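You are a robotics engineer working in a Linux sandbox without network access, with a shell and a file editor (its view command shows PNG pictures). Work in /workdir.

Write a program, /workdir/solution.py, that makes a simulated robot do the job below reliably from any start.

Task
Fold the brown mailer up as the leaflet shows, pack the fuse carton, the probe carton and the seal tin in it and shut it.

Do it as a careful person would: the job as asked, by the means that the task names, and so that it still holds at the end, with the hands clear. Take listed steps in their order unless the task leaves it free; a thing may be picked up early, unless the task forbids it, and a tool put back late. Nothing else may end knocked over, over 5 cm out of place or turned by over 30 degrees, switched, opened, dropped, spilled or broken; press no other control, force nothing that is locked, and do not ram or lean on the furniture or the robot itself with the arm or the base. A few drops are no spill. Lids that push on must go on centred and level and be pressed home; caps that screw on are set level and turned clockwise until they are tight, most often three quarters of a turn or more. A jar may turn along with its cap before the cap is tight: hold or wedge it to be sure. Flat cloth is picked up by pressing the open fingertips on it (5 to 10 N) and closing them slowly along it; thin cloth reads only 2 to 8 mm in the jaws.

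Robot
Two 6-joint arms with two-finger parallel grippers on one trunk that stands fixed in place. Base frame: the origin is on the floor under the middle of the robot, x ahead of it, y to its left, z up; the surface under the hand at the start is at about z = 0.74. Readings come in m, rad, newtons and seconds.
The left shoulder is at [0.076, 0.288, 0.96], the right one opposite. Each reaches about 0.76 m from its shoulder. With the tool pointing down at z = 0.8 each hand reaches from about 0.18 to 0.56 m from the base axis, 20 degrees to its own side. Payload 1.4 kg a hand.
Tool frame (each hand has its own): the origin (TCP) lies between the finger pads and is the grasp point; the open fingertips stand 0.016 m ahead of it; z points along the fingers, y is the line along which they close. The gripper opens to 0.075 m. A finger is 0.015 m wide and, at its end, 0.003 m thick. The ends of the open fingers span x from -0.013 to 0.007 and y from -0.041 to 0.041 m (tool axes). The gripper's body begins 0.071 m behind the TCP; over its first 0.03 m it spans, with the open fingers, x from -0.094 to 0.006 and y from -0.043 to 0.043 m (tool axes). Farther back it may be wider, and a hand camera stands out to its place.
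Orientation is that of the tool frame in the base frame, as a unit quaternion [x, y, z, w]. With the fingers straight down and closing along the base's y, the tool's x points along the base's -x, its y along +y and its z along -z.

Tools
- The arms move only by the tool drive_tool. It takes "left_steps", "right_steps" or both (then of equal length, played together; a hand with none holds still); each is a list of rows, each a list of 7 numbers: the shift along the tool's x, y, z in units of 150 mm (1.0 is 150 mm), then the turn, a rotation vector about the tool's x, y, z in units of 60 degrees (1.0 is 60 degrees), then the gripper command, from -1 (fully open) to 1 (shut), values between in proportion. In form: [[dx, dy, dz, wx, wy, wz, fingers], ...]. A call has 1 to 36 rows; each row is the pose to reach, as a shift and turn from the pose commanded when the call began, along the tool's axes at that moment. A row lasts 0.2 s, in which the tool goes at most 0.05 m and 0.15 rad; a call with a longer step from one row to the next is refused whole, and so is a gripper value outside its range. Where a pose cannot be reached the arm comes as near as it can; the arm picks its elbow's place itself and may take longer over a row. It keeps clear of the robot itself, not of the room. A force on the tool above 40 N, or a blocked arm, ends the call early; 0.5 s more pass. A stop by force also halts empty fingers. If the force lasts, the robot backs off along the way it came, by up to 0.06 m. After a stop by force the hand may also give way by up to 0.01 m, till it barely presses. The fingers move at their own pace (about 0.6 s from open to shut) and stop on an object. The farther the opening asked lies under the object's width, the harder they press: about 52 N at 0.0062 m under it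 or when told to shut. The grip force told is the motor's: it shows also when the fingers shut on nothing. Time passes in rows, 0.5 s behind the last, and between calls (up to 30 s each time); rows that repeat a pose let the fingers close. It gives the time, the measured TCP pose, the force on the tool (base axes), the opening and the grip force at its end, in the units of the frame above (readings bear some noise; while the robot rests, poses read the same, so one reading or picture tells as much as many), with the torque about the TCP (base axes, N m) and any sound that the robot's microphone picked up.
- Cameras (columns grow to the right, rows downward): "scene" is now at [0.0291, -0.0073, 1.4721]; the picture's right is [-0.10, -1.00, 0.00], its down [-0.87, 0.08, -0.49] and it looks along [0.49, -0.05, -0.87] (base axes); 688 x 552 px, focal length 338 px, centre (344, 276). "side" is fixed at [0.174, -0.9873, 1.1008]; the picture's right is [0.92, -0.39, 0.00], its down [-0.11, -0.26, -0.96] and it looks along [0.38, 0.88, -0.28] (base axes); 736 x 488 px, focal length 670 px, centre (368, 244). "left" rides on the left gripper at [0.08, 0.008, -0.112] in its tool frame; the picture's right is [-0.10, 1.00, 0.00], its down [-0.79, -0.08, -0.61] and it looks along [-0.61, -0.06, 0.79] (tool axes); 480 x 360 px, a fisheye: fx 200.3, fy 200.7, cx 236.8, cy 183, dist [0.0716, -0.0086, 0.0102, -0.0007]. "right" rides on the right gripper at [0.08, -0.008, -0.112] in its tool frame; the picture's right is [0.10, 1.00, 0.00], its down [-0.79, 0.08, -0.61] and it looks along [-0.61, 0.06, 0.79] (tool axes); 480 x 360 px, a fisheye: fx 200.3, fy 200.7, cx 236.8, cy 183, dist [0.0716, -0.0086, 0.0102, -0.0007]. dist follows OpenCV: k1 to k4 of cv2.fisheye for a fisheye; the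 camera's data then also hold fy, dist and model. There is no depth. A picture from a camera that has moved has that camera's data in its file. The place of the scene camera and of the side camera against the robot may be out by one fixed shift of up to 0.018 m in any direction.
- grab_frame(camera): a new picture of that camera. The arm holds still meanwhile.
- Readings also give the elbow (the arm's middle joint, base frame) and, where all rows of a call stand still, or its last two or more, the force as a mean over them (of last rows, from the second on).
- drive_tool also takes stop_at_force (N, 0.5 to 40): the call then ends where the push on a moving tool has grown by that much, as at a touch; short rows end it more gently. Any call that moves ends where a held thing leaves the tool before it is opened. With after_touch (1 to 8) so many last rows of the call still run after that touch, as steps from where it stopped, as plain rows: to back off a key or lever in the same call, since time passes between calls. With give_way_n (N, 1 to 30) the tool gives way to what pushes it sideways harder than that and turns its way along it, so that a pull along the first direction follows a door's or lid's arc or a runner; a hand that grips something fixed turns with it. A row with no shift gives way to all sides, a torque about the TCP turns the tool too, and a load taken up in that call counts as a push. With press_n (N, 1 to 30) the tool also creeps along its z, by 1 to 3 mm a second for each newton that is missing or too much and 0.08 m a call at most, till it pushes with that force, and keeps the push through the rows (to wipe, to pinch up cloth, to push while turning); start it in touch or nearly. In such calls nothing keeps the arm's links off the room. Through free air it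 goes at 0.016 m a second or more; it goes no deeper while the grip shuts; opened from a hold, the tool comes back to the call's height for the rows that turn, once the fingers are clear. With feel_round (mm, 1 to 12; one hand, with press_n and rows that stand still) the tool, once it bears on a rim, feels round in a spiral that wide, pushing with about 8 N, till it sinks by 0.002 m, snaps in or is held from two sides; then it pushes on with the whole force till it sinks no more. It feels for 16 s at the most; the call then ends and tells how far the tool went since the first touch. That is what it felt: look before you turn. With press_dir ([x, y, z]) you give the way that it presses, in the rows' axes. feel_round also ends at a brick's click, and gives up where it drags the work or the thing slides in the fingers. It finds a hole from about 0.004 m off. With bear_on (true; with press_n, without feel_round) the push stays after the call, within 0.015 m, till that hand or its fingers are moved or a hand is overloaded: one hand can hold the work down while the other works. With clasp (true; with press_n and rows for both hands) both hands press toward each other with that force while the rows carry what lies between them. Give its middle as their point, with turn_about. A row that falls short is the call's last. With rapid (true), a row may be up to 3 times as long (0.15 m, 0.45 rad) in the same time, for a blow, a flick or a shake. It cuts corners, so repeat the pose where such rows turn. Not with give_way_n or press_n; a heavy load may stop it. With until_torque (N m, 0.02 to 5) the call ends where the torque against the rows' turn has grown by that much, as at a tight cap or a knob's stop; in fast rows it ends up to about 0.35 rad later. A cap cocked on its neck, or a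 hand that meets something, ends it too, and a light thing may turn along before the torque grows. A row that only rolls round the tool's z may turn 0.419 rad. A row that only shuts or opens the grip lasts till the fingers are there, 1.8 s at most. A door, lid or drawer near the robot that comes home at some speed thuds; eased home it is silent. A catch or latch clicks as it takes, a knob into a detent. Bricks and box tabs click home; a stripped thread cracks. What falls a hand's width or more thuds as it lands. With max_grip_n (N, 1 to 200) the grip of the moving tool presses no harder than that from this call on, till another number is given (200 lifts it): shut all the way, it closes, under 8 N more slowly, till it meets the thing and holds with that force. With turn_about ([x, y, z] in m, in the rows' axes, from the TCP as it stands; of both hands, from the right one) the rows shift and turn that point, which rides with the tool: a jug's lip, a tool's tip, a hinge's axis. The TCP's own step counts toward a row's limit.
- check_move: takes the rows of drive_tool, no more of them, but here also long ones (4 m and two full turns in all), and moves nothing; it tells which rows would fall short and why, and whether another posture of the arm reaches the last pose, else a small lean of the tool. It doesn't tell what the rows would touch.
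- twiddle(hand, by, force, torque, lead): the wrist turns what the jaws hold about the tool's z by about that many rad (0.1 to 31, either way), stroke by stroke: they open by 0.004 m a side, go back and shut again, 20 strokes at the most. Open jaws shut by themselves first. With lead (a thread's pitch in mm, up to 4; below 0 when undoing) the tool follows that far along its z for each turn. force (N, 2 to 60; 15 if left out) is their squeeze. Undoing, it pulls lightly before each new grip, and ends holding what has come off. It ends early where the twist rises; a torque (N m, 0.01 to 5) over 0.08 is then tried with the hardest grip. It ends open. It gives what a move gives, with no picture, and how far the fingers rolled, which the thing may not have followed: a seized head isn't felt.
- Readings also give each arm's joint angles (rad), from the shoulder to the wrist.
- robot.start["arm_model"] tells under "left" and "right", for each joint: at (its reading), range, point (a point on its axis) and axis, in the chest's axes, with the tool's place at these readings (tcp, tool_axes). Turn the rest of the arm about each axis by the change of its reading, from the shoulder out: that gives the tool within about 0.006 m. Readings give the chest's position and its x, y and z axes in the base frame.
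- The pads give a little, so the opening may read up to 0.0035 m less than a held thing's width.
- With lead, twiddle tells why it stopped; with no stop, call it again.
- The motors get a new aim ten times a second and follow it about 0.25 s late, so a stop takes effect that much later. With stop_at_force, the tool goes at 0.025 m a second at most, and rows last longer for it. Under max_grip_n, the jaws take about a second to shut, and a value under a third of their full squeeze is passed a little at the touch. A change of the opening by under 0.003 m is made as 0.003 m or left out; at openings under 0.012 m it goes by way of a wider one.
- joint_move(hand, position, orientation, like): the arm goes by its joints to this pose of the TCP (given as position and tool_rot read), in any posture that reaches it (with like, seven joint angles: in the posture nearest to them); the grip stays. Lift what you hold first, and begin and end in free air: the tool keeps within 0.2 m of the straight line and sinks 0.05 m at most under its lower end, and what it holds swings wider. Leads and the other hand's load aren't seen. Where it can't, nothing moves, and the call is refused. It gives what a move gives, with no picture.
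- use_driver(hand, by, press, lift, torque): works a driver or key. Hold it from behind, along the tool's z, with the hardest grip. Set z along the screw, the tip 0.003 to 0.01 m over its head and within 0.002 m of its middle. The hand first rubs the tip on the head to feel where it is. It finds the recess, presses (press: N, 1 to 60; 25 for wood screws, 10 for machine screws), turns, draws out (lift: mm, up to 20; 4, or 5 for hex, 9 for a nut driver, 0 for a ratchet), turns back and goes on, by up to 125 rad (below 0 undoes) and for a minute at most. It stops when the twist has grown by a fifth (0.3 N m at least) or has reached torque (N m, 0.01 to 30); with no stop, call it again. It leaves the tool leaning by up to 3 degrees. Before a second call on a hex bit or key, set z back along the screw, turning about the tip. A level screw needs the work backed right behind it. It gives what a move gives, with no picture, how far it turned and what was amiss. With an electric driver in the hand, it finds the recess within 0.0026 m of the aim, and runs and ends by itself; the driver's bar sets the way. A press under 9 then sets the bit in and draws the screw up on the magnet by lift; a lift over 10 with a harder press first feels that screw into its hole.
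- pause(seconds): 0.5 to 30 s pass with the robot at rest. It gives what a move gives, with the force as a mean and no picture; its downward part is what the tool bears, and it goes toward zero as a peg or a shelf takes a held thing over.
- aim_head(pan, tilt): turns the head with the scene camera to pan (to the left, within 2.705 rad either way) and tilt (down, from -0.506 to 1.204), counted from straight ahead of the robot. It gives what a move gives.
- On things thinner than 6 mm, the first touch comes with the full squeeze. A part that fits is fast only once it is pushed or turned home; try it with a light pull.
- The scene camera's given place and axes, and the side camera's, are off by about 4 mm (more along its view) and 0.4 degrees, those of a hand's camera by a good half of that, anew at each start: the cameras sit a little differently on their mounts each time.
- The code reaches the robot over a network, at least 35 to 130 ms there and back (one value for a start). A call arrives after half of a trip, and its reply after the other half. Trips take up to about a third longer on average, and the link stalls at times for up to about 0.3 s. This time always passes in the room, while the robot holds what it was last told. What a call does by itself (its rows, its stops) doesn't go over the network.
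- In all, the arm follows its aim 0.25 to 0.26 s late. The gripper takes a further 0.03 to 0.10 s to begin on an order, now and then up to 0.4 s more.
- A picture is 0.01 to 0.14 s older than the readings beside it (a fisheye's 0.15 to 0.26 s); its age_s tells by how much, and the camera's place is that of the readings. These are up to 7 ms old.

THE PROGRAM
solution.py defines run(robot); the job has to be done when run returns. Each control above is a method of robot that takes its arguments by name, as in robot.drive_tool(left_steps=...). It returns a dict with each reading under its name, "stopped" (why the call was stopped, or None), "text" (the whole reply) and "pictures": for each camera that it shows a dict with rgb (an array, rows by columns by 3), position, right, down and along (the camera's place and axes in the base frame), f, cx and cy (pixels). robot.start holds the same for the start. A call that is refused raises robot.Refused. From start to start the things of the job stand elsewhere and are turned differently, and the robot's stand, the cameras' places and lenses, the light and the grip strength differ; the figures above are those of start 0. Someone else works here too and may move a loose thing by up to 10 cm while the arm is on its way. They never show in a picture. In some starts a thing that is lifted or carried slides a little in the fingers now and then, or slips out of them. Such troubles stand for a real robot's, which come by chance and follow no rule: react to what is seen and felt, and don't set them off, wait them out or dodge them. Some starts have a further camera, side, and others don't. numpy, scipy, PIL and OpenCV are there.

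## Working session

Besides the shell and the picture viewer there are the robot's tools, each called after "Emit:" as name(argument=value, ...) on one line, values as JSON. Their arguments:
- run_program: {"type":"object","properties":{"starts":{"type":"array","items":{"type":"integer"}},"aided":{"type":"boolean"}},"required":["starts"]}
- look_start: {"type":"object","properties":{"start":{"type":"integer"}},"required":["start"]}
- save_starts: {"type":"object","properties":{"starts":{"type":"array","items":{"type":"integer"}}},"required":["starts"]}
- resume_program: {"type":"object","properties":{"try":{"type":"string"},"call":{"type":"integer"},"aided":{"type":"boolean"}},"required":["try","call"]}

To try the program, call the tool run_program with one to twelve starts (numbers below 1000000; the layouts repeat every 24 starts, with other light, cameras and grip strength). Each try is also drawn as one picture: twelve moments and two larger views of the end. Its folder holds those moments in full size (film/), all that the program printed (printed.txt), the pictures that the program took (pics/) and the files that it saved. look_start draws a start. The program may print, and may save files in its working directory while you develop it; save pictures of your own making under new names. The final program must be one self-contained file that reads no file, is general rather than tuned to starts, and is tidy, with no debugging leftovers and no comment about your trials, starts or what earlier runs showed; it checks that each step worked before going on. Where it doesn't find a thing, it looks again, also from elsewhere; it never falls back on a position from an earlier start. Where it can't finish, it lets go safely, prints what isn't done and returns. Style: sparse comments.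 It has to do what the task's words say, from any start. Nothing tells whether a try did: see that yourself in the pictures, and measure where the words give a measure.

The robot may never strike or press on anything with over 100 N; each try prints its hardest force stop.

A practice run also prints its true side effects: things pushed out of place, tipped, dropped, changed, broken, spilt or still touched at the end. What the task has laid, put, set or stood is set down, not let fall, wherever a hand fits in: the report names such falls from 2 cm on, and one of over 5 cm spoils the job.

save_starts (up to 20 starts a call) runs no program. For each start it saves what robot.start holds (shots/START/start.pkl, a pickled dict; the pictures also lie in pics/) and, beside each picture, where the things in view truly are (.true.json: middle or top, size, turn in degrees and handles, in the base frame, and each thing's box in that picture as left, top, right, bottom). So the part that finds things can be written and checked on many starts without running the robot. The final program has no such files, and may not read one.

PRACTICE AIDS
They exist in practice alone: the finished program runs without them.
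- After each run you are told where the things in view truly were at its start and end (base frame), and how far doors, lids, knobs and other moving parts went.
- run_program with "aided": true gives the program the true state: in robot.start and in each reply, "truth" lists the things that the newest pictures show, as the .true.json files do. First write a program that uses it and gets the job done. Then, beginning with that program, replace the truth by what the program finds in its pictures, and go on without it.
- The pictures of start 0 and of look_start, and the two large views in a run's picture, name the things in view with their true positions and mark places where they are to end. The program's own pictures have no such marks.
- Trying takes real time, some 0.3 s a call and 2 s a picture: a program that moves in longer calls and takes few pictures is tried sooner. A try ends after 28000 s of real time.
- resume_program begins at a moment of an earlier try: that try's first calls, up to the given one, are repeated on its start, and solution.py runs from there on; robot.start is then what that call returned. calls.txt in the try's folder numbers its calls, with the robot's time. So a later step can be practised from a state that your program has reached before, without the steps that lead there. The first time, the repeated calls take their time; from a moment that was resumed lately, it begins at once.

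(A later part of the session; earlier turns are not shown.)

```bash
cd /workdir; cat solution.py; ls runs | tail -5; wc -l dev/src/*.py
```

```text
exec(open('/workdir/dev/harness.py').read())
def run(robot):
    job=restore(robot,'055_start11/cp_9');left,right=job.rig.arms.values()
    try:
        for k in range(3):
            job.hold_ears(left,-1);log('== HELD')
            job.withdraw(left,35*EZ);job.box=job.box.but({'front':82,'back':80})
    except Failed as e: log('FAILED',e)
055_start4
055_start7
055_start9
056_start11
057_start11
   180 dev/src/a_geom.py
   110 dev/src/b_card.py
   130 dev/src/c_body.py
   207 dev/src/d_vision.py
   181 dev/src/e_find.py
   315 dev/src/e_motion.py
    61 dev/src/f_eyes.py
   297 dev/src/g_bench.py
   336 dev/src/h_fold.py
   111 dev/src/j_close.py
   211 dev/src/k_pack.py
   390 dev/src/z_job.py
  2529 total
```

```bash
cd /workdir; cat dev/src/h_fold.py
```

```text
LIMIT, UPRIGHT = 140.0, 88.5
WALLS = ("front", "back")
PALM_EDGE = (3, 0, -58)


def finger(place, R, inward, width, toward, force=(0, 0, 0)):
    """The aim that puts the inner edge of the open gripper's outer fingertip at a place."""
    corner = -2.5 + 8.5 * np.tanh(6 * R[:, 0] @ toward)
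    return aim_at(place, R, width, (corner, -np.sign(R[:, 1] @ inward) * width / 2, 16), force)


def rolled(m):
    return {name + SIDE[m]: 90.0 for name in ("outer", "top", "inner", "front_ear", "back_ear")}


class Folder(Bench):
    """The ways of holding, lifting and folding the card.

    A stance gives the hand's heading, its lean from the vertical and the side of its camera, in the mailer's
    frame; mirror is -1 where the mailer's left and right are to be swapped."""

    def axes(self, mirror, *stances):
        def way(angle):
            return self.box.dir(mirror * cosd(angle), sind(angle))

        return [pointing(way(heading), lean, way(camera)) for heading, lean, camera in stances]

    def hold(self, arm, x, y, keys, force, *shapes):
        """Presses the card onto the bench at a place, clear of the shapes that the mailer is to take."""
        place = self.box.at(x, y, 2 * HALF)
        if arm.engaged and np.linalg.norm(arm.spot() - place) < 12:
            return
        self.park(self.rig.other(arm))
        self.free(arm)
        aim, = self.stroke(arm, [(lambda R: fingertip(place, R, -EZ), self.around(arm, *shapes))], keys, want=0)
        self.approach(arm, aim, 30 * unit(EZ - aim.T[:3, 2]))
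        self.bear(arm, aim, aim.but(force=-force * EZ))

    def bear(self, arm, *way, speed=40, still=1):
        """Goes through aims and presses as they say, or as hard as the arm will."""
        for share in (1, 0.85, 0.7):
            if self.move(arm, *[aim.but(force=share * aim.force) for aim in way], speed=speed, still=still):
                return
            way = way[-1:]
        raise Failed(f"the {arm.name} hand cannot hold the card down")

    def brace(self, arm, push):
        """Lets the other hand, if it holds the card down, lean against a push that this one is to make."""
        holder = self.rig.other(arm)
        if holder.aim.force[2] < -5:
            self.bear(holder, holder.aim.but(force=holder.aim.force * EZ - 0.4 * push * (1, 1, 0)))

    def pry(self, arm, panel, edge, angles, push, keys):
        """Lifts a lying panel by friction: a fingertip bears on its edge and takes it up until its creases give."""
        flat = self.box
        inward = -flat.dir(*PANELS[panel][2])
        stations = []
        for t in np.linspace(0, 1, 7) ** 1.3:
            box = flat.but({k: flat.angles[k] + t * (a - flat.angles[k]) for k, a in angles.items()})
            F = box.frames()[panel]
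            force = push * min(1, 1.75 - 1.25 * t) * (-F[:3, :3] @ vec(*PANELS[panel][2], 0) + 0.25 * min(1, 2.5 * t) * F[:3, 2])
            stations.append((partial(finger, apply(F, (*edge, 0.5)), inward=inward, width=45, toward=-EZ, force=force),
                             self.around(arm, box, touched=[name for k in angles for name in offspring(k)])))
        way = self.stroke(arm, stations, keys, freedom=(0, 0.5, 0))
        first = way[0].but(force=-3 * EZ)
        self.approach(arm, first.shifted(-7 * inward), 25 * EZ)
        self.move(arm, first.shifted(-7 * inward), speed=20)
        self.brace(arm, push * inward)
        self.move(arm, first.shifted(4 * inward), first.shifted(4 * inward).but(force=4.5 * inward - 3 * EZ), speed=20)
        self.note("pry in", arm)
        miss = arm.spot() - first.spot()
        if miss @ inward < 9:
            way = [aim.shifted(miss) for aim in way]
            self.move(arm, way[0].but(force=way[0].force - 2 * EZ), *way[1:], speed=40)
            self.note("pry up", arm)
        off = arm.aim.but(force=(0, 0, 0))
        self.move(arm, off, off.shifted(-12 * unit(arm.aim.force) + 4 * EZ), speed=50)
        self.brace(arm, np.zeros(3))
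        self.withdraw(arm, 10 * EZ - 40 * inward)
        self.box = flat.but({k: max(flat.angles[k], 0.5 * (a - 18)) for k, a in angles.items()})

    def resistance(self, box, crease, panel, spot):
        """The push on a panel that keeps its crease folded as in box."""
        point, axis = crease_line(crease)
        frames = box.frames()
        normal, F = frames[panel][:3, 2], frames[crease]
        lever = cross(apply(frames[panel], (*spot, 0)) - apply(F, point), normal) @ (F[:3, :3] @ axis)
        strain = np.clip((box.angles[crease] - self.box.angles[crease]) / 28, 0, 1)
        return strain * (0.45 + 0.011 * box.angles[crease]) * crease_length(crease) / max(lever, 40) * normal

    def sweep_way(self, arm, crease, panel, spot, angles, keys, bent=None):
        """Aims for the shut fingertips that push a panel round its crease through the given angles."""
        stations = []
        for a in angles:
            box = self.box.but({crease: a} | (bent or {}))
            F, force = box.frames()[panel], self.resistance(box, crease, panel, spot)
            stations.append((partial(fingertip, apply(F, (*spot, 0)), toward=F[:3, 2], force=force),
                             self.around(arm, box, touched=offspring(crease))))
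        return self.stroke(arm, stations, keys)

    def crease(self, arm, crease, panel, spot, keys, dwell, end=LIMIT, bent=None, drag=0.0):
        """Folds a panel as far as it goes and keeps it there, so that it springs back to about upright."""
        angles = np.linspace(self.box.angles[crease] - 6, end, 12)
        way = self.sweep_way(arm, crease, panel, spot, angles, keys, bent)
        way = [aim.but(force=aim.force - drag * np.linalg.norm(aim.force) * EZ) for aim in way]
        out = unit(way[0].spot() - way[1].spot()) - way[0].T[:3, 2]
        self.approach(arm, way[0], 22 * unit(out * (1, 1, 0) + max(out[2], 0) * EZ))
        self.fold_along(arm, way, angles, crease, dwell)

    def fold_along(self, arm, way, angles, crease, dwell):
        if np.linalg.norm(way[-1].force) > 4:
            self.brace(arm, way[-4].force)
        self.move(arm, *way, way[-1].but(force=1.2 * way[-1].force), speed=60)
        self.note("creased", arm)
        for seconds in np.diff(np.r_[np.arange(0, dwell, 30), dwell]):
            self.rig.take(self.robot.pause(seconds=float(seconds)))
        rest = 0.6 * angles[-1] - 8 + 0.9 * np.sqrt(dwell)
        back = [aim.but(force=aim.force * max(a - rest, 0) / (angles[-1] - rest))
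                for aim, a in zip(way, angles) if a > rest - 22]
        self.move(arm, *back[::-1], speed=80)
        self.box = self.box.but({crease: rest})
        self.withdraw(arm)

    def get_under(self, arm, crease, panel, spot, angles, keys, bent=None, widths=36):
        """Slips the open gripper's outer finger under a raised edge; gives the aims that take it round a crease.

        Other creases bend on the way, to one angle or to one for each aim."""
        inward, stations, bent = -self.box.dir(*PANELS[panel][2]), [], bent or {}
        shares = np.minimum(1, (angles - angles[0]) / 25)
        shapes = {crease: angles} | {k: self.box.angles[k] * (1 - shares) + b * shares for k, b in bent.items()}
        for width, *shape in np.broadcast(widths, *shapes.values()):
            box = self.box.but(dict(zip(shapes, shape)))
            F = box.frames()[panel]
            force = max((self.resistance(box, k, panel, spot) for k in shapes), key=np.linalg.norm)
            place = apply(F, (*spot, 0 if stations else -10))
            place[2] = max(place[2], BENCH + 4)
            stations.append((partial(finger, place, inward=inward, width=width, toward=F[:3, 2] - EZ, force=force),
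                             self.around(arm, box, touched=offspring(crease))))
        way = self.stroke(arm, stations, keys, freedom=(0.5, 0.5, 0.5))
        outside = way[0].shifted(-26 * inward + 2 * EZ)
        self.approach(arm, outside, 25 * EZ - 10 * inward)
        self.move(arm, outside, way[0], speed=30)
        self.note("under", arm)
        return way

    def leaning(self, m, inward, rearward):
        """Axes for a hand at a side wall, its fingers tilted toward the middle and toward the lid."""
        return axes(self.box.dir(-m * np.tan(np.radians(inward)), np.tan(np.radians(rearward)), -1), self.box.dir(0, -1))

    def side_shape(self, arm, m, rise, first, second):
        """The inner wall's frame with a side folded so, and the things around the hand then."""
        outer, top, inner, *ears = rolled(m)
        box = self.box.but({outer: rise, top: first, inner: second} | {k: max(rise, self.box.angles[k]) for k in ears})
        return box.frames()[inner], self.around(arm, box, touched=rolled(m))

    def break_top(self, arm, m):
        """Pushes a raised side close above its top crease, so that this one gives rather than the inner wall's."""
        up, first, second = (self.box.angles[k] for k in list(rolled(m))[:3])
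        course = [(rise, first + 2 * t, second + 2 * t, t) for rise, t in zip(np.linspace(up - 12, 88, 5), np.linspace(0, 2.5, 5))]
        course += [(90, fold, second + 10, 7.5) for fold in np.linspace(first + 22, 100, 4)]
        stations = []
        for *shape, push in course:
            F, things = self.side_shape(arm, m, *shape)
            force = push * (F[:3, 2] if sum(shape) < 170 else self.box.dir(-0.15 * m, 0, -1.1))
            stations.append((partial(fingertip, apply(F, (m * (INNER_X + 16), -8, 0)), toward=F[:3, 2], force=force), things))
        way = self.stroke(arm, stations, [self.leaning(m, *tilts) for tilts in ((48, 30), (36, 33), (20, 33))])
        self.approach(arm, way[0], self.box.dir(m * 25, 0, 5))
        self.move(arm, *way[:5], speed=40, still=2)
        self.note("top up", arm)
        self.move(arm, way[5], speed=40, still=3)
        self.note("top loaded", arm)
        if (arm.spot() - way[5].spot()) @ self.box.dir(m, 0) < 10:
            self.move(arm, *way[6:], speed=40, still=8)
            self.note("top broken", arm)
            first = 53 if arm.spot()[2] < way[-1].spot()[2] + 2 else 38
        off = arm.aim.but(force=(0, 0, 0))
        self.move(arm, off, off.shifted(self.box.dir(m * 25, 0, 35)), off.shifted(self.box.dir(m * 75, 0, 60)))
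        self.box, arm.engaged = self.box.but(dict(zip(rolled(m), (49, first, second + 8 * (first > 45))))), False
        if first < 45:
            raise Failed("the wall's top crease did not give")

    def roll_way(self, arm, m):
        """Aims with which the inner finger rolls a side's inner wall over the ears while the outer one backs the wall."""
        up, first, second = (self.box.angles[k] for k in list(rolled(m))[:3])
        course = [(up - 9, first - 3, second - 3)] + [(up + t * (88 - up), first + 20 * t, second + 12 * t) for t in np.linspace(0, 1, 4)]
        for fold in np.linspace(first + second + 32, 180, 7)[1:]:
            top = np.interp(fold, (first + second + 32, 160, 180), (first + 20, 90, 64))
            course.append((90, top, fold - top))

        def straddle(place, backing, force, R):
            across = R[:, 1] * np.sign(R[:, 1] @ self.box.dir(m, 0))
            width = np.clip(((backing - place) @ across).max(), 0, OPEN)
            return finger(place, R, self.box.dir(m, 0), width, -EZ, force)

        stations, keys = [], []
        for rise, top, inner in course:
            (F, things), turn = self.side_shape(arm, m, rise, top, inner), rise + top + inner
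            place = apply(F, (m * (INNER_X + np.interp(turn, (195, 270), (50, 42))), -8, 0))
            wall, clear = self.box.but({"outer" + SIDE[m]: rise}), np.interp(turn, (150, 180, 240), (90, 16, 0))
            backing = [wall.on("outer" + SIDE[m], m * (FLOOR_X + h), -8, -clear) for h in (min(place[2] - BENCH, WALL), WALL + 1)]
            force = np.interp(rise - up, (0, 30), (0, 1)) * np.interp(turn, (115, 200), (1.5, 3)) * F[:3, 2]
            stations.append((partial(straddle, place, np.array(backing), force if turn < 180 else force * EZ), things))
            keys.append(self.leaning(m, np.interp(turn, (55, 143, 210, 270), (53, 27, 3, -5)), 34))
        return self.stroke(arm, stations, keys[::5], freedom=(0.3, 0.5, 0.2))

    def roll_in(self, arm, m):
        """Rolls a side's inner wall over the ears; tells whether the jaws have ended astride the wall."""
        way = self.roll_way(arm, m)
        self.approach(arm, way[0], 25 * unit(way[0].spot() - way[1].spot() + 5 * EZ))
        for part, tag in ((way[:5], "half"), (way[5:9], "more"), (way[9:], "rolled")):
            done = self.move(arm, *part, speed=40, still=2)
            self.note(tag, arm)
            if not done:
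                return False
        return True

    def astride(self, arm, wall, width, force=0.0, lift=0.0):
        """The aim for jaws astride the front wall (0) or a rolled side (1 or -1), with the palm on its top."""
        if wall:
            place, heading = (wall * (100.5 - np.clip(width, 10, 18) / 2), -22), (0, 1)
        else:
            place, heading = (-arm.side * 55, -FLOOR_Y), (arm.side, 0)
        way = self.box.dir(*heading)
        return aim_at(self.box.at(*place, WALL + 4 + lift), pointing(way, 38, -way), width, PALM_EDGE, -force * EZ)

    def hold_wall(self, arm, wall, goal=None):
        """Takes a wall in the jaws, slides the mailer to a pose if one is given, and presses it on the bench."""
        above = self.astride(arm, wall, 36.0)
        self.approach(arm, above, 55 * EZ - 30 * above.T[:3, 2])
        self.arrive(arm, self.astride(arm, wall, 0.0, 0, 3), still=5, max_grip_n=25, within=16)
        if goal is not None:
            way = []
            for T in swing(self.box.T, goal):
                self.box = self.box.but(T=T)
                way.append(self.astride(arm, wall, 0.0, 0, 3))
            self.move(arm, *way, speed=70)
        self.move(arm, self.astride(arm, wall, 0.0, 13), speed=30, still=2)

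    def seat(self, arm, m):
        """With the jaws astride a rolled side, squeezes it and presses its top with the palm till the tabs drop in."""
        clicks = self.rig.clicks
        self.move(arm, arm.aim.but(width=max(arm.aim.width, 27.0)), speed=30, still=2)
        self.arrive(arm, self.astride(arm, m, 27.0, 0, 10), self.astride(arm, m, 27.0), speed=30, within=16)
        self.note("astride", arm)
        for press in (4, 12, 20):
            self.arrive(arm, self.astride(arm, m, 20.0, press), self.astride(arm, m, 0.0, press), speed=30, still=5, max_grip_n=200)
            self.note("shut", arm)
            if not 5 < arm.width < 14:
                raise Failed("the wall is not in the jaws")
            self.move(arm, self.astride(arm, m, 0.0, 26), speed=30, still=3)
            self.note("pressed", arm)
            self.move(arm, self.astride(arm, m, 0.0, 6), speed=30, still=3)
            self.note("eased", arm)
            if self.rig.clicks >= clicks + 2:
                break
        self.free(arm)

    def ear_way(self, m):
        """Aims with which one finger and then the other lies across an ear of one side and draws its wall upright."""
        def edge(wall, angle, out):
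            y = np.interp(out, (0, 36, 58), (128, 125.5, 113)) * (1 if wall == "back" else -1)
            return self.box.but({wall: angle}).on(wall + "_ear" + SIDE[m], m * (EAR_X + out), y, HALF)

        def lying(a, b, weights):
            span = (b - a) @ along
            R = rot(cross(along, EZ), np.degrees(np.arctan2(b[2] - a[2], span))) @ level
            half = min(span, OPEN + 4) / 2 * np.sign(R[:, 1] @ along)
            share = weights[1] / sum(weights)
            T = pose(a - R @ vec(6, -half, 0), R)
            return Aim(T, 2 * abs(half) - 4, -sum(weights) * EZ, (6, half * (2 * share - 1), 0))

        first, second = sorted(WALLS, key=self.box.angles.get)
        along, level = self.box.dir(0, 1 if first == "front" else -1), self.axes(-m, (0, 66, 180))[0]
        low, held = self.box.angles[second], edge(first, UPRIGHT, 30)
        out = next((out for out in range(24, 40) if (edge(second, low, out) - held) @ along < OPEN + 4), 40)
        way = []
        for angle in np.linspace(self.box.angles[first], UPRIGHT, 3):
            a = edge(first, angle, 30)
            way.append(lying(a, (a + along * (OPEN + 4)) * (1, 1, 0) + (edge(second, low, 36)[2] + 7) * EZ, (6, 0)))
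        return way + [lying(held, edge(second, angle, out), (9, 9)) for angle in np.linspace(low, UPRIGHT, 4)]

    def bear_evenly(self, arm, way):
        """Presses through aims with both fingers, and rolls the hand on the way so that they share the load."""
        roll = np.eye(4)
        for aim in way:
            self.bear(arm, aim.but(T=aim.T @ roll), speed=10, still=2)
            roll = roll @ pose(R=expm(logm(arm.aim.T[:3, :3].T @ arm.T[:3, :3]) * EZ))
            self.note(f"roll {np.degrees(logm(roll[:3, :3])[2]):.1f}", arm)

    def hold_ears(self, arm, m):
        """Keeps the front and back walls, by their ears on one side, at the angle that lets the other side fold over."""
        for _ in range(3):
            self.from_side(arm, scan=dict.fromkeys(WALLS, (62, 83)))
            way = self.ear_way(m)
            self.approach(arm, way[0], 30 * EZ)
            self.arrive(arm, way[0].but(force=-4 * EZ), speed=20)
            self.bear(arm, *way[:3], speed=15, still=2)
            self.note("one ear", arm)
            self.bear_evenly(arm, way[3:4] + way[3:] + way[-1:])
            self.box = self.box.but(dict.fromkeys(WALLS, UPRIGHT))
            for _ in range(5):
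                angles = self.look("scene", arm.name, loose=dict.fromkeys(WALLS, 5)).angles
                front, back = (UPRIGHT - angles[wall] for wall in WALLS)
                if max(abs(front), abs(back)) < 2:
                    return
                if max(front, back) > 8:
                    break
                aim = arm.aim.shifted(self.box.dir(0, front - back))
                self.bear_evenly(arm, 2 * [aim.but(width=np.clip(aim.width - 1.1 * (front + back), 30, OPEN))])
            self.withdraw(arm, 35 * EZ)
            self.box = self.box.but({wall: min(angles[wall], 81) for wall in WALLS})
        raise Failed("the front and back walls do not stay upright")

    def grip(self, arm, force):
        self.rig.move({arm: [arm.aim.but(width=0.0)]}, speed=50, still=6, max_grip_n=force)

    def let_go(self, arm, width):
        self.rig.move({arm: [arm.aim.but(width=width)]}, speed=50, still=2, max_grip_n=200)

    def lead_by_tuck(self, arm, goal):
        """Takes the upright tuck flap in the jaws and slides the mailer to a pose by it."""
        m = arm.side
        hand = pose((-m * 62, 292, HALF), axes(vec(m * sind(57), -cosd(57), 0), vec(-m * cosd(57), -sind(57), 0)))
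        boxes = [self.box.but(T=T) for T in swing(self.box.T, goal)]
        way = [Aim(box.frames()["tuck"] @ hand, 0.0) for box in boxes]
        self.approach(arm, way[0].but(width=50.0), -55 * way[0].T[:3, 2])
        self.grip(arm, 20)
        self.move(arm, *way[1:], speed=90)
        self.box = boxes[-1]
        self.let_go(arm, 50.0)
        self.withdraw(arm, -55 * arm.aim.T[:3, 2])

    def note(self, *words):
        pass
```

Emit:
resume_program(try="055_start11", call=342, aided=true)

```text
start 11: the program ran to its end; ended at 744 s after 99 calls; force stops 0; side effects: spares box is still touched; picture: runs/058_start11/film.png
truly, at the start (base frame, m): brown mailer middle [0.398, -0.08, 0.741], turned -75.0 degrees; fuse carton middle [0.554, 0.248, 0.748], turned 60.0 degrees; brown mailer inside top [0.402, -0.079, 0.743], turned -75.0 degrees; probe carton middle [0.395, 0.305, 0.75], turned -78.0 degrees; seal tin middle [0.338, -0.312, 0.748], turned -7.0 degrees; brown mailer front wall middle [0.306, -0.105, 0.741], turned to 0.0 degrees (shut 90.0, open 0.0); brown mailer right front ear middle [0.34, -0.223, 0.741], turned to -0.0 degrees (shut 90.0, open 0.0); brown mailer left inner wall middle [0.343, 0.12, 0.741], turned to 0.0 degrees (shut 90.0, open 0.0); brown mailer left wall top middle [0.353, 0.084, 0.741], turned to 0.0 degrees (shut 90.0, open 0.0); brown mailer right outer wall middle [0.433, -0.207, 0.741], turned to 0.0 degrees (shut 90.0, open 0.0); brown mailer left front ear middle [0.275, 0.013, 0.741], turned to -0.0 degrees (shut 90.0, open 0.0); brown mailer left outer wall middle [0.363, 0.048, 0.741], turned to 0.0 degrees (shut 90.0, open 0.0); brown mailer right wall top middle [0.443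, -0.243, 0.741], turned to 0.0 degrees (shut 90.0, open 0.0); brown mailer back wall middle [0.49, -0.054, 0.741], turned to -0.0 degrees (shut 90.0, open 0.0); brown mailer right inner wall middle [0.453, -0.279, 0.741], turned to 0.0 degrees (shut 90.0, open 0.0); brown mailer left back ear middle [0.456, 0.064, 0.741], turned to 0.0 degrees (shut 90.0, open 0.0)
truly, at the end (base frame, m): brown mailer middle [0.434, 0.011, 0.741], turned -89.0 degrees; fuse carton middle [0.324, 0.488, 0.748], turned 35.0 degrees; brown mailer inside top [0.438, 0.011, 0.743], turned -89.0 degrees; probe carton middle [0.323, 0.389, 0.75], turned -162.0 degrees; seal tin middle [0.334, -0.401, 0.748], turned -29.0 degrees; brown mailer front wall middle [0.368, 0.01, 0.775], turned to 82.4 degrees (shut 90.0, open 0.0); brown mailer back wall middle [0.501, 0.012, 0.775], turned to 80.3 degrees (shut 90.0, open 0.0); brown mailer left front ear middle [0.392, 0.117, 0.777], turned to 65.2 degrees (shut 90.0, open 0.0); brown mailer right front ear middle [0.396, -0.089, 0.777], turned to 80.1 degrees (shut 90.0, open 0.0); brown mailer right back ear middle [0.475, -0.087, 0.778], turned to 82.4 degrees (shut 90.0, open 0.0); brown mailer left back ear middle [0.473, 0.111, 0.778], turned to 80.3 degrees (shut 90.0, open 0.0); brown mailer left lid wing middle [0.516, 0.124, 0.868], turned to 0.0 degrees (shut 90.0, open 0.0); brown mailer right outer wall middle [0.435, -0.122, 0.741], turned to -0.0 degrees (shut 90.0, open 0.0); brown mailer left outer wall middle [0.432, 0.143, 0.742], turned to 0.0 degrees (shut 90.0, open 0.0); brown mailer left wall top middle [0.432, 0.181, 0.742], turned to -0.0 degrees (shut 90.0, open 0.0); brown mailer lid middle [0.518, 0.012, 0.868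], turned to -0.8 degrees (shut 90.0, open 0.0)
truly, parts that move: brown mailer front wall turns from 90 (shut) to 0 (open) degrees: 0 at the start, 0 to 137.9 on the way, 82.4 at the end; brown mailer right front ear turns from 90 (shut) to 0 (open) degrees: -0 at the start, -3.5 to 137.9 on the way, 80.1 at the end; brown mailer left inner wall turns from 90 (shut) to 0 (open) degrees: 0 at the start, 0 to 0.1 on the way, 0 at the end; brown mailer left wall top turns from 90 (shut) to 0 (open) degrees: 0 at the start, -0.1 to 0 on the way, -0 at the end; brown mailer right outer wall turns from 90 (shut) to 0 (open) degrees: 0 at the start, 0 to 0.1 on the way, -0 at the end; brown mailer left front ear turns from 90 (shut) to 0 (open) degrees: -0 at the start, -6.1 to 130.6 on the way, 65.2 at the end; brown mailer left outer wall turns from 90 (shut) to 0 (open) degrees: 0 at the start, 0 to 0.5 on the way, 0 at the end; brown mailer right wall top turns from 90 (shut) to 0 (open) degrees: 0 at the start, 0 to 0.2 on the way, 0.1 at the end
```

```bash
cd /workdir; cat runs/058_start11/out.txt | cut -c1-260 | head -150
```

```text
[345] fit  m=0.99 s=1.00 n=318 [440.3   6.7 740. ] -89.9 | true [434, 11, 741] -89.0 front=71~1(70) back=76~0(75)
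[349] one ear l at [-104.5  -32.9   67.4] off [-0.2  1.7  0.8] push [ 0.4  0.1 -6.4] felt [ 0.8  1.3 -7.5] w 74.9
[350] one ear box [434, 11, 741] -89.0 0 back_ear-=82 front_ear-=74 front=92 back=75 front_ear+=80 back_ear+=82
[351] roll 1.0 l at [-103.4    6.    72.7] off [0.9 1.8 3.4] push [  0.1  -0.5 -19.6] felt [  1.1   2.2 -19.5] w 74.9
[352] roll 1.0 box [434, 11, 741] -89.0 0 back_ear-=84 front_ear-=75 front=92 back=75 front_ear+=80 back_ear+=82
[353] roll 1.1 l at [-102.8    5.2   72. ] off [1.5 0.9 2.6] push [  0.8   0.1 -21. ] felt [  0.5  -1.5 -18.8] w 74.5
[354] roll 1.1 box [434, 11, 741] -89.0 0 back_ear-=85 front_ear-=76 front=92 back=75 front_ear+=80 back_ear+=82
[355] roll 1.2 l at [-102.5    3.1   71.9] off [1.8 1.2 3.2] push [  0.9   0.1 -21.4] felt [ -0.2   0.  -17.4] w 68.4
[356] roll 1.2 box [434, 11, 741] -89.0 0 back_ear-=85 front_ear-=76 front=92 back=80 front_ear+=80 back_ear+=82
[357] roll 1.7 l at [-102.6    2.    70.9] off [1.7 2.6 3.3] push [  0.7  -0.3 -21.3] felt [ -0.   -0.4 -18.1] w 65.0
[358] roll 1.7 box [434, 11, 741] -89.0 0 front_ear-=76 back_ear-=83 front=92 back=81 front_ear+=80 back_ear+=82
[359] roll 1.5 l at [-102.7   -1.2   69.5] off [1.6 1.7 2.9] push [  0.9   0.  -21.1] felt [  0.3   0.  -17.8] w 58.5
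[360] roll 1.5 box [434, 11, 741] -89.0 0 front_ear-=75 back_ear-=83 front=92 back=82 front_ear+=80 back_ear+=82
[361] roll 1.5 l at [-102.6   -1.2   69.5] off [1.7 1.8 2.9] push [  0.8   0.1 -20.9] felt [  0.5  -0.3 -18.2] w 58.5
[362] roll 1.5 box [434, 11, 741] -89.0 0 front_ear-=75 back_ear-=83 front=92 back=82 front_ear+=80 back_ear+=82
[364] fit  m=0.99 s=1.00 n=237 [440.4   4.3 740. ] -90.0 | true [434, 11, 741] -89.0 front=92~1(92) back=81~0(82)
[365] roll 1.2 l at [-106.2   -5.3   69. ] off [0.5 8.5 2.5] push [  0.8  -1.  -21.2] felt [ -0.5  -5.6 -15.2] w 55.1
[366] roll 1.2 box [434, 11, 741] -89.0 0 front_ear-=74 back_ear-=82 front=92 back=81 front_ear+=80 back_ear+=82
[367] roll 1.9 l at [-106.3   -5.2   69.6] off [0.4 8.5 3.1] push [  0.6  -0.6 -20.2] felt [ -1.   -4.5 -16.5] w 55.1
[368] roll 1.9 box [434, 11, 741] -89.0 0 front_ear-=74 back_ear-=82 front=92 back=81 front_ear+=80 back_ear+=82
[370] fit  m=0.99 s=1.00 n=245 [439.7   4.5 740. ] -89.9 | true [434, 11, 741] -89.0 front=92~1(92) back=80~0(81)
[374] fit  m=0.98 s=1.00 n=310 [440.2   6.4 740. ] -89.9 | true [434, 11, 741] -89.0 front=83~0(82) back=81~0(81)
[378] one ear l at [-95.9  35.4  68.3] off [3.  2.  1.6] push [-1.1 -0.7 -5.7] felt [ 0.1 -0.5 -6.5] w 72.6
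[379] one ear box [434, 11, 741] -89.0 0 front_ear-=75 back_ear-=84 front=82 back=85 back_ear+=82 front_ear+=80 lid=-6
[380] roll 1.3 l at [-95.   -6.8  69.1] off [ 3.9 -0.9  1.3] push [ -1.2  -0.8 -19.2] felt [  0.5  -0.4 -17.7] w 74.9
[381] roll 1.3 box [434, 11, 741] -89.0 0 front_ear-=76 back_ear-=85 front=82 back=87 back_ear+=82 front_ear+=80
[382] roll 1.4 l at [-95.2  -6.7  69.1] off [ 3.7 -0.9  1.3] push [ -0.8  -0.3 -19.4] felt [ -0.8   0.  -17.3] w 74.9
[383] roll 1.4 box [434, 11, 741] -89.0 0 front_ear-=76 back_ear-=85 front=82 back=87 back_ear+=82 front_ear+=80
[384] roll 1.0 l at [-95.2  -6.7  69. ] off [ 3.7 -2.1  1.6] push [ -0.5  -0.  -19.8] felt [  0.7  -1.  -18.5] w 74.9
[385] roll 1.0 box [434, 11, 741] -89.0 0 front_ear-=76 back_ear-=85 front=82 back=87 back_ear+=82 front_ear+=80
[386] roll -0.9 l at [-95.9  -8.3  67.9] off [ 3.  -4.7  0.8] push [  0.1   0.6 -20. ] felt [ -0.7   0.2 -19.4] w 69.5
[387] roll -0.9 box [434, 11, 741] -89.0 0 front_ear-=75 back_ear-=82 front=83 back=82 front_ear+=80 back_ear+=82
[388] roll -2.2 l at [-95.7  -9.9  67.6] off [ 3.2 -7.3  0.8] push [ -0.2   0.4 -19.7] felt [  0.9   3.3 -20.1] w 69.2
[389] roll -2.2 box [434, 11, 741] -89.0 0 front_ear-=75 back_ear-=82 front=82 back=83 back_ear+=82 front_ear+=80
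[390] roll -3.4 l at [-95.9 -11.5  67.1] off [ 3.1 -8.8  0.3] push [ -0.    0.7 -19.9] felt [  0.6   4.2 -19.9] w 69.5
[391] roll -3.4 box [434, 11, 741] -89.0 0 front_ear-=76 back_ear-=83 front=80 back=85 back_ear+=82 front_ear+=80
[393] fit  m=0.90 s=1.00 n=228 [440.5   4.3 740. ] -89.9 | true [434, 11, 741] -89.0 front=81~1(80) back=82~0(85)
[394] roll -3.3 l at [-99.6 -12.2  65.3] off [  1.5 -10.1  -1.5] push [  0.4   1.1 -19.5] felt [ -0.1   0.7 -19.5] w 52.8
[395] roll -3.3 box [434, 11, 741] -89.0 0 front_ear-=73 back_ear-=82 front=87 back=82 front_ear+=80 back_ear+=82
[396] roll -6.9 l at [-99.3 -15.3  64.1] off [  1.7 -12.8  -2.7] push [  0.5   1.2 -19.8] felt [  0.4   2.6 -18.9] w 52.8
[397] roll -6.9 box [434, 11, 741] -89.0 0 front_ear-=75 back_ear-=82 front=84 back=86 back_ear+=82 front_ear+=80
[399] fit  m=0.97 s=1.00 n=236 [440.9   4.2 740. ] -90.0 | true [434, 11, 741] -89.0 front=85~0(84) back=83~0(86)
[400] roll -3.0 l at [-100.9  -12.3   62.5] off [ 0.2 -7.5 -4.3] push [  0.6   0.6 -19.5] felt [  0.1  -2.5 -17.7] w 42.9
[401] roll -3.0 box [434, 11, 741] -89.0 0 front_ear-=71 back_ear-=81 front=92 back=81 front_ear+=80 back_ear+=82
[402] roll -6.4 l at [-101.5  -13.5   61.5] off [-0.3 -8.4 -5.3] push [  0.7   0.7 -19.2] felt [ -0.1   1.1 -18.3] w 42.6
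[403] roll -6.4 box [434, 11, 741] -89.0 0 front_ear-=71 back_ear-=81 front=91 back=82 front_ear+=80 back_ear+=82
[405] fit  m=0.99 s=1.00 n=236 [440.8   5.2 740. ] -89.9 | true [434, 11, 741] -89.0 front=91~0(91) back=82~0(82)
[406] roll -1.4 l at [-101.3  -14.7   62.5] off [-1.2 -0.8 -4.3] push [  0.5  -0.3 -19.1] felt [ -0.1  -4.2 -14.8] w 39.5
[407] roll -1.4 box [434, 11, 741] -89.0 0 front_ear-=69 back_ear-=80 front=92 back=80 front_ear+=80 back_ear+=82
[408] roll -2.7 l at [-101.5  -14.6   62. ] off [-1.4 -0.4 -4.8] push [  0.5  -0.4 -18.9] felt [ -0.3  -1.7 -15.5] w 39.5
[409] roll -2.7 box [434, 11, 741] -89.0 0 front_ear-=69 back_ear-=80 front=92 back=80 front_ear+=80 back_ear+=82
[411] fit  m=0.99 s=1.00 n=239 [440.6   5.2 740. ] -90.0 | true [434, 11, 741] -89.0 front=92~0(92) back=80~0(80)
[415] fit  m=0.98 s=1.00 n=312 [440.1   6.9 740. ] -89.9 | true [434, 11, 741] -89.0 front=83~0(82) back=80~0(80)
[419] one ear l at [-95.5  35.9  68.3] off [3.4 2.5 1.6] push [-0.6 -0.2 -6.9] felt [ 1.  -1.3 -6.9] w 74.5
[420] one ear box [434, 11, 741] -89.0 0 front_ear-=70 back_ear-=84 front=82 back=85 back_ear+=82 front_ear+=80 lid=-6
[421] roll 1.5 l at [-95.6  -6.7  68.7] off [ 3.3 -0.8  0.9] push [ -1.2  -1.  -19. ] felt [  1.1  -1.3 -17.2] w 74.1
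[422] roll 1.5 box [434, 11, 741] -89.0 0 front_ear-=71 back_ear-=84 front=82 back=88 back_ear+=82 front_ear+=80
[423] roll 1.8 l at [-95.8  -6.1  68.8] off [ 3.1 -0.3  1.1] push [ -0.8  -0.5 -19.1] felt [ -0.2  -2.5 -17.2] w 74.1
[424] roll 1.8 box [434, 11, 741] -89.0 0 front_ear-=70 back_ear-=84 front=83 back=87 back_ear+=82 front_ear+=80
[425] roll 1.5 l at [-95.9  -6.1  68.6] off [ 3.  -1.6  1.1] push [ -0.6  -0.3 -19.3] felt [  0.7  -2.9 -17.4] w 74.1
[426] roll 1.5 box [434, 11, 741] -89.0 0 front_ear-=70 back_ear-=83 front=83 back=87 back_ear+=82 front_ear+=80
[427] roll 1.3 l at [-96.1  -4.7  68.5] off [ 2.8 -1.2  1.3] push [ -0.5  -0.2 -19.3] felt [  0.7  -1.1 -18.5] w 69.9
[428] roll 1.3 box [434, 11, 741] -89.0 0 front_ear-=69 back_ear-=82 front=86 back=87 back_ear+=82 front_ear+=80
[429] roll 1.3 l at [-96.9  -2.9  67.8] off [ 2.  -0.6  1.1] push [ -0.1  -0.1 -19.4] felt [  0.5  -0.5 -18.3] w 66.5
[430] roll 1.3 box [434, 11, 741] -89.0 0 front_ear-=68 back_ear-=82 front=89 back=87 front_ear+=80 back_ear+=82
[431] roll 1.3 l at [-96.6  -3.   67.8] off [ 2.3 -0.6  1.1] push [ -0.4  -0.3 -19.2] felt [  0.3  -0.3 -18.3] w 66.5
[432] roll 1.3 box [434, 11, 741] -89.0 0 front_ear-=68 back_ear-=82 front=89 back=87 front_ear+=80 back_ear+=82
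[434] fit  m=0.82 s=1.00 n=234 [440.4   2.9 740. ] -89.8 | true [434, 11, 741] -89.0 front=89~1(89) back=82~0(87)
[435] roll 0.1 l at [-102.    -4.4   65.6] off [ 1.   4.7 -1.1] push [  0.   -0.7 -19.4] felt [ -0.2  -5.2 -15.5] w 60.0
[436] roll 0.1 box [434, 11, 741] -89.0 0 front_ear-=67 back_ear-=80 front=92 back=80 front_ear+=80 back_ear+=82
[437] roll 0.1 l at [-102.1   -4.5   65.6] off [ 0.9  4.6 -1.1] push [ -0.   -0.7 -19.3] felt [ -0.7  -5.1 -16.3] w 60.0
[438] roll 0.1 box [434, 11, 741] -89.0 0 front_ear-=66 back_ear-=80 front=92 back=80 front_ear+=80 back_ear+=82
[440] fit  m=0.99 s=1.00 n=243 [439.7   5.  740. ] -89.7 | true [434, 11, 741] -89.0 front=92~1(92) back=80~0(80)
FAILED the front and back walls do not stay upright
```

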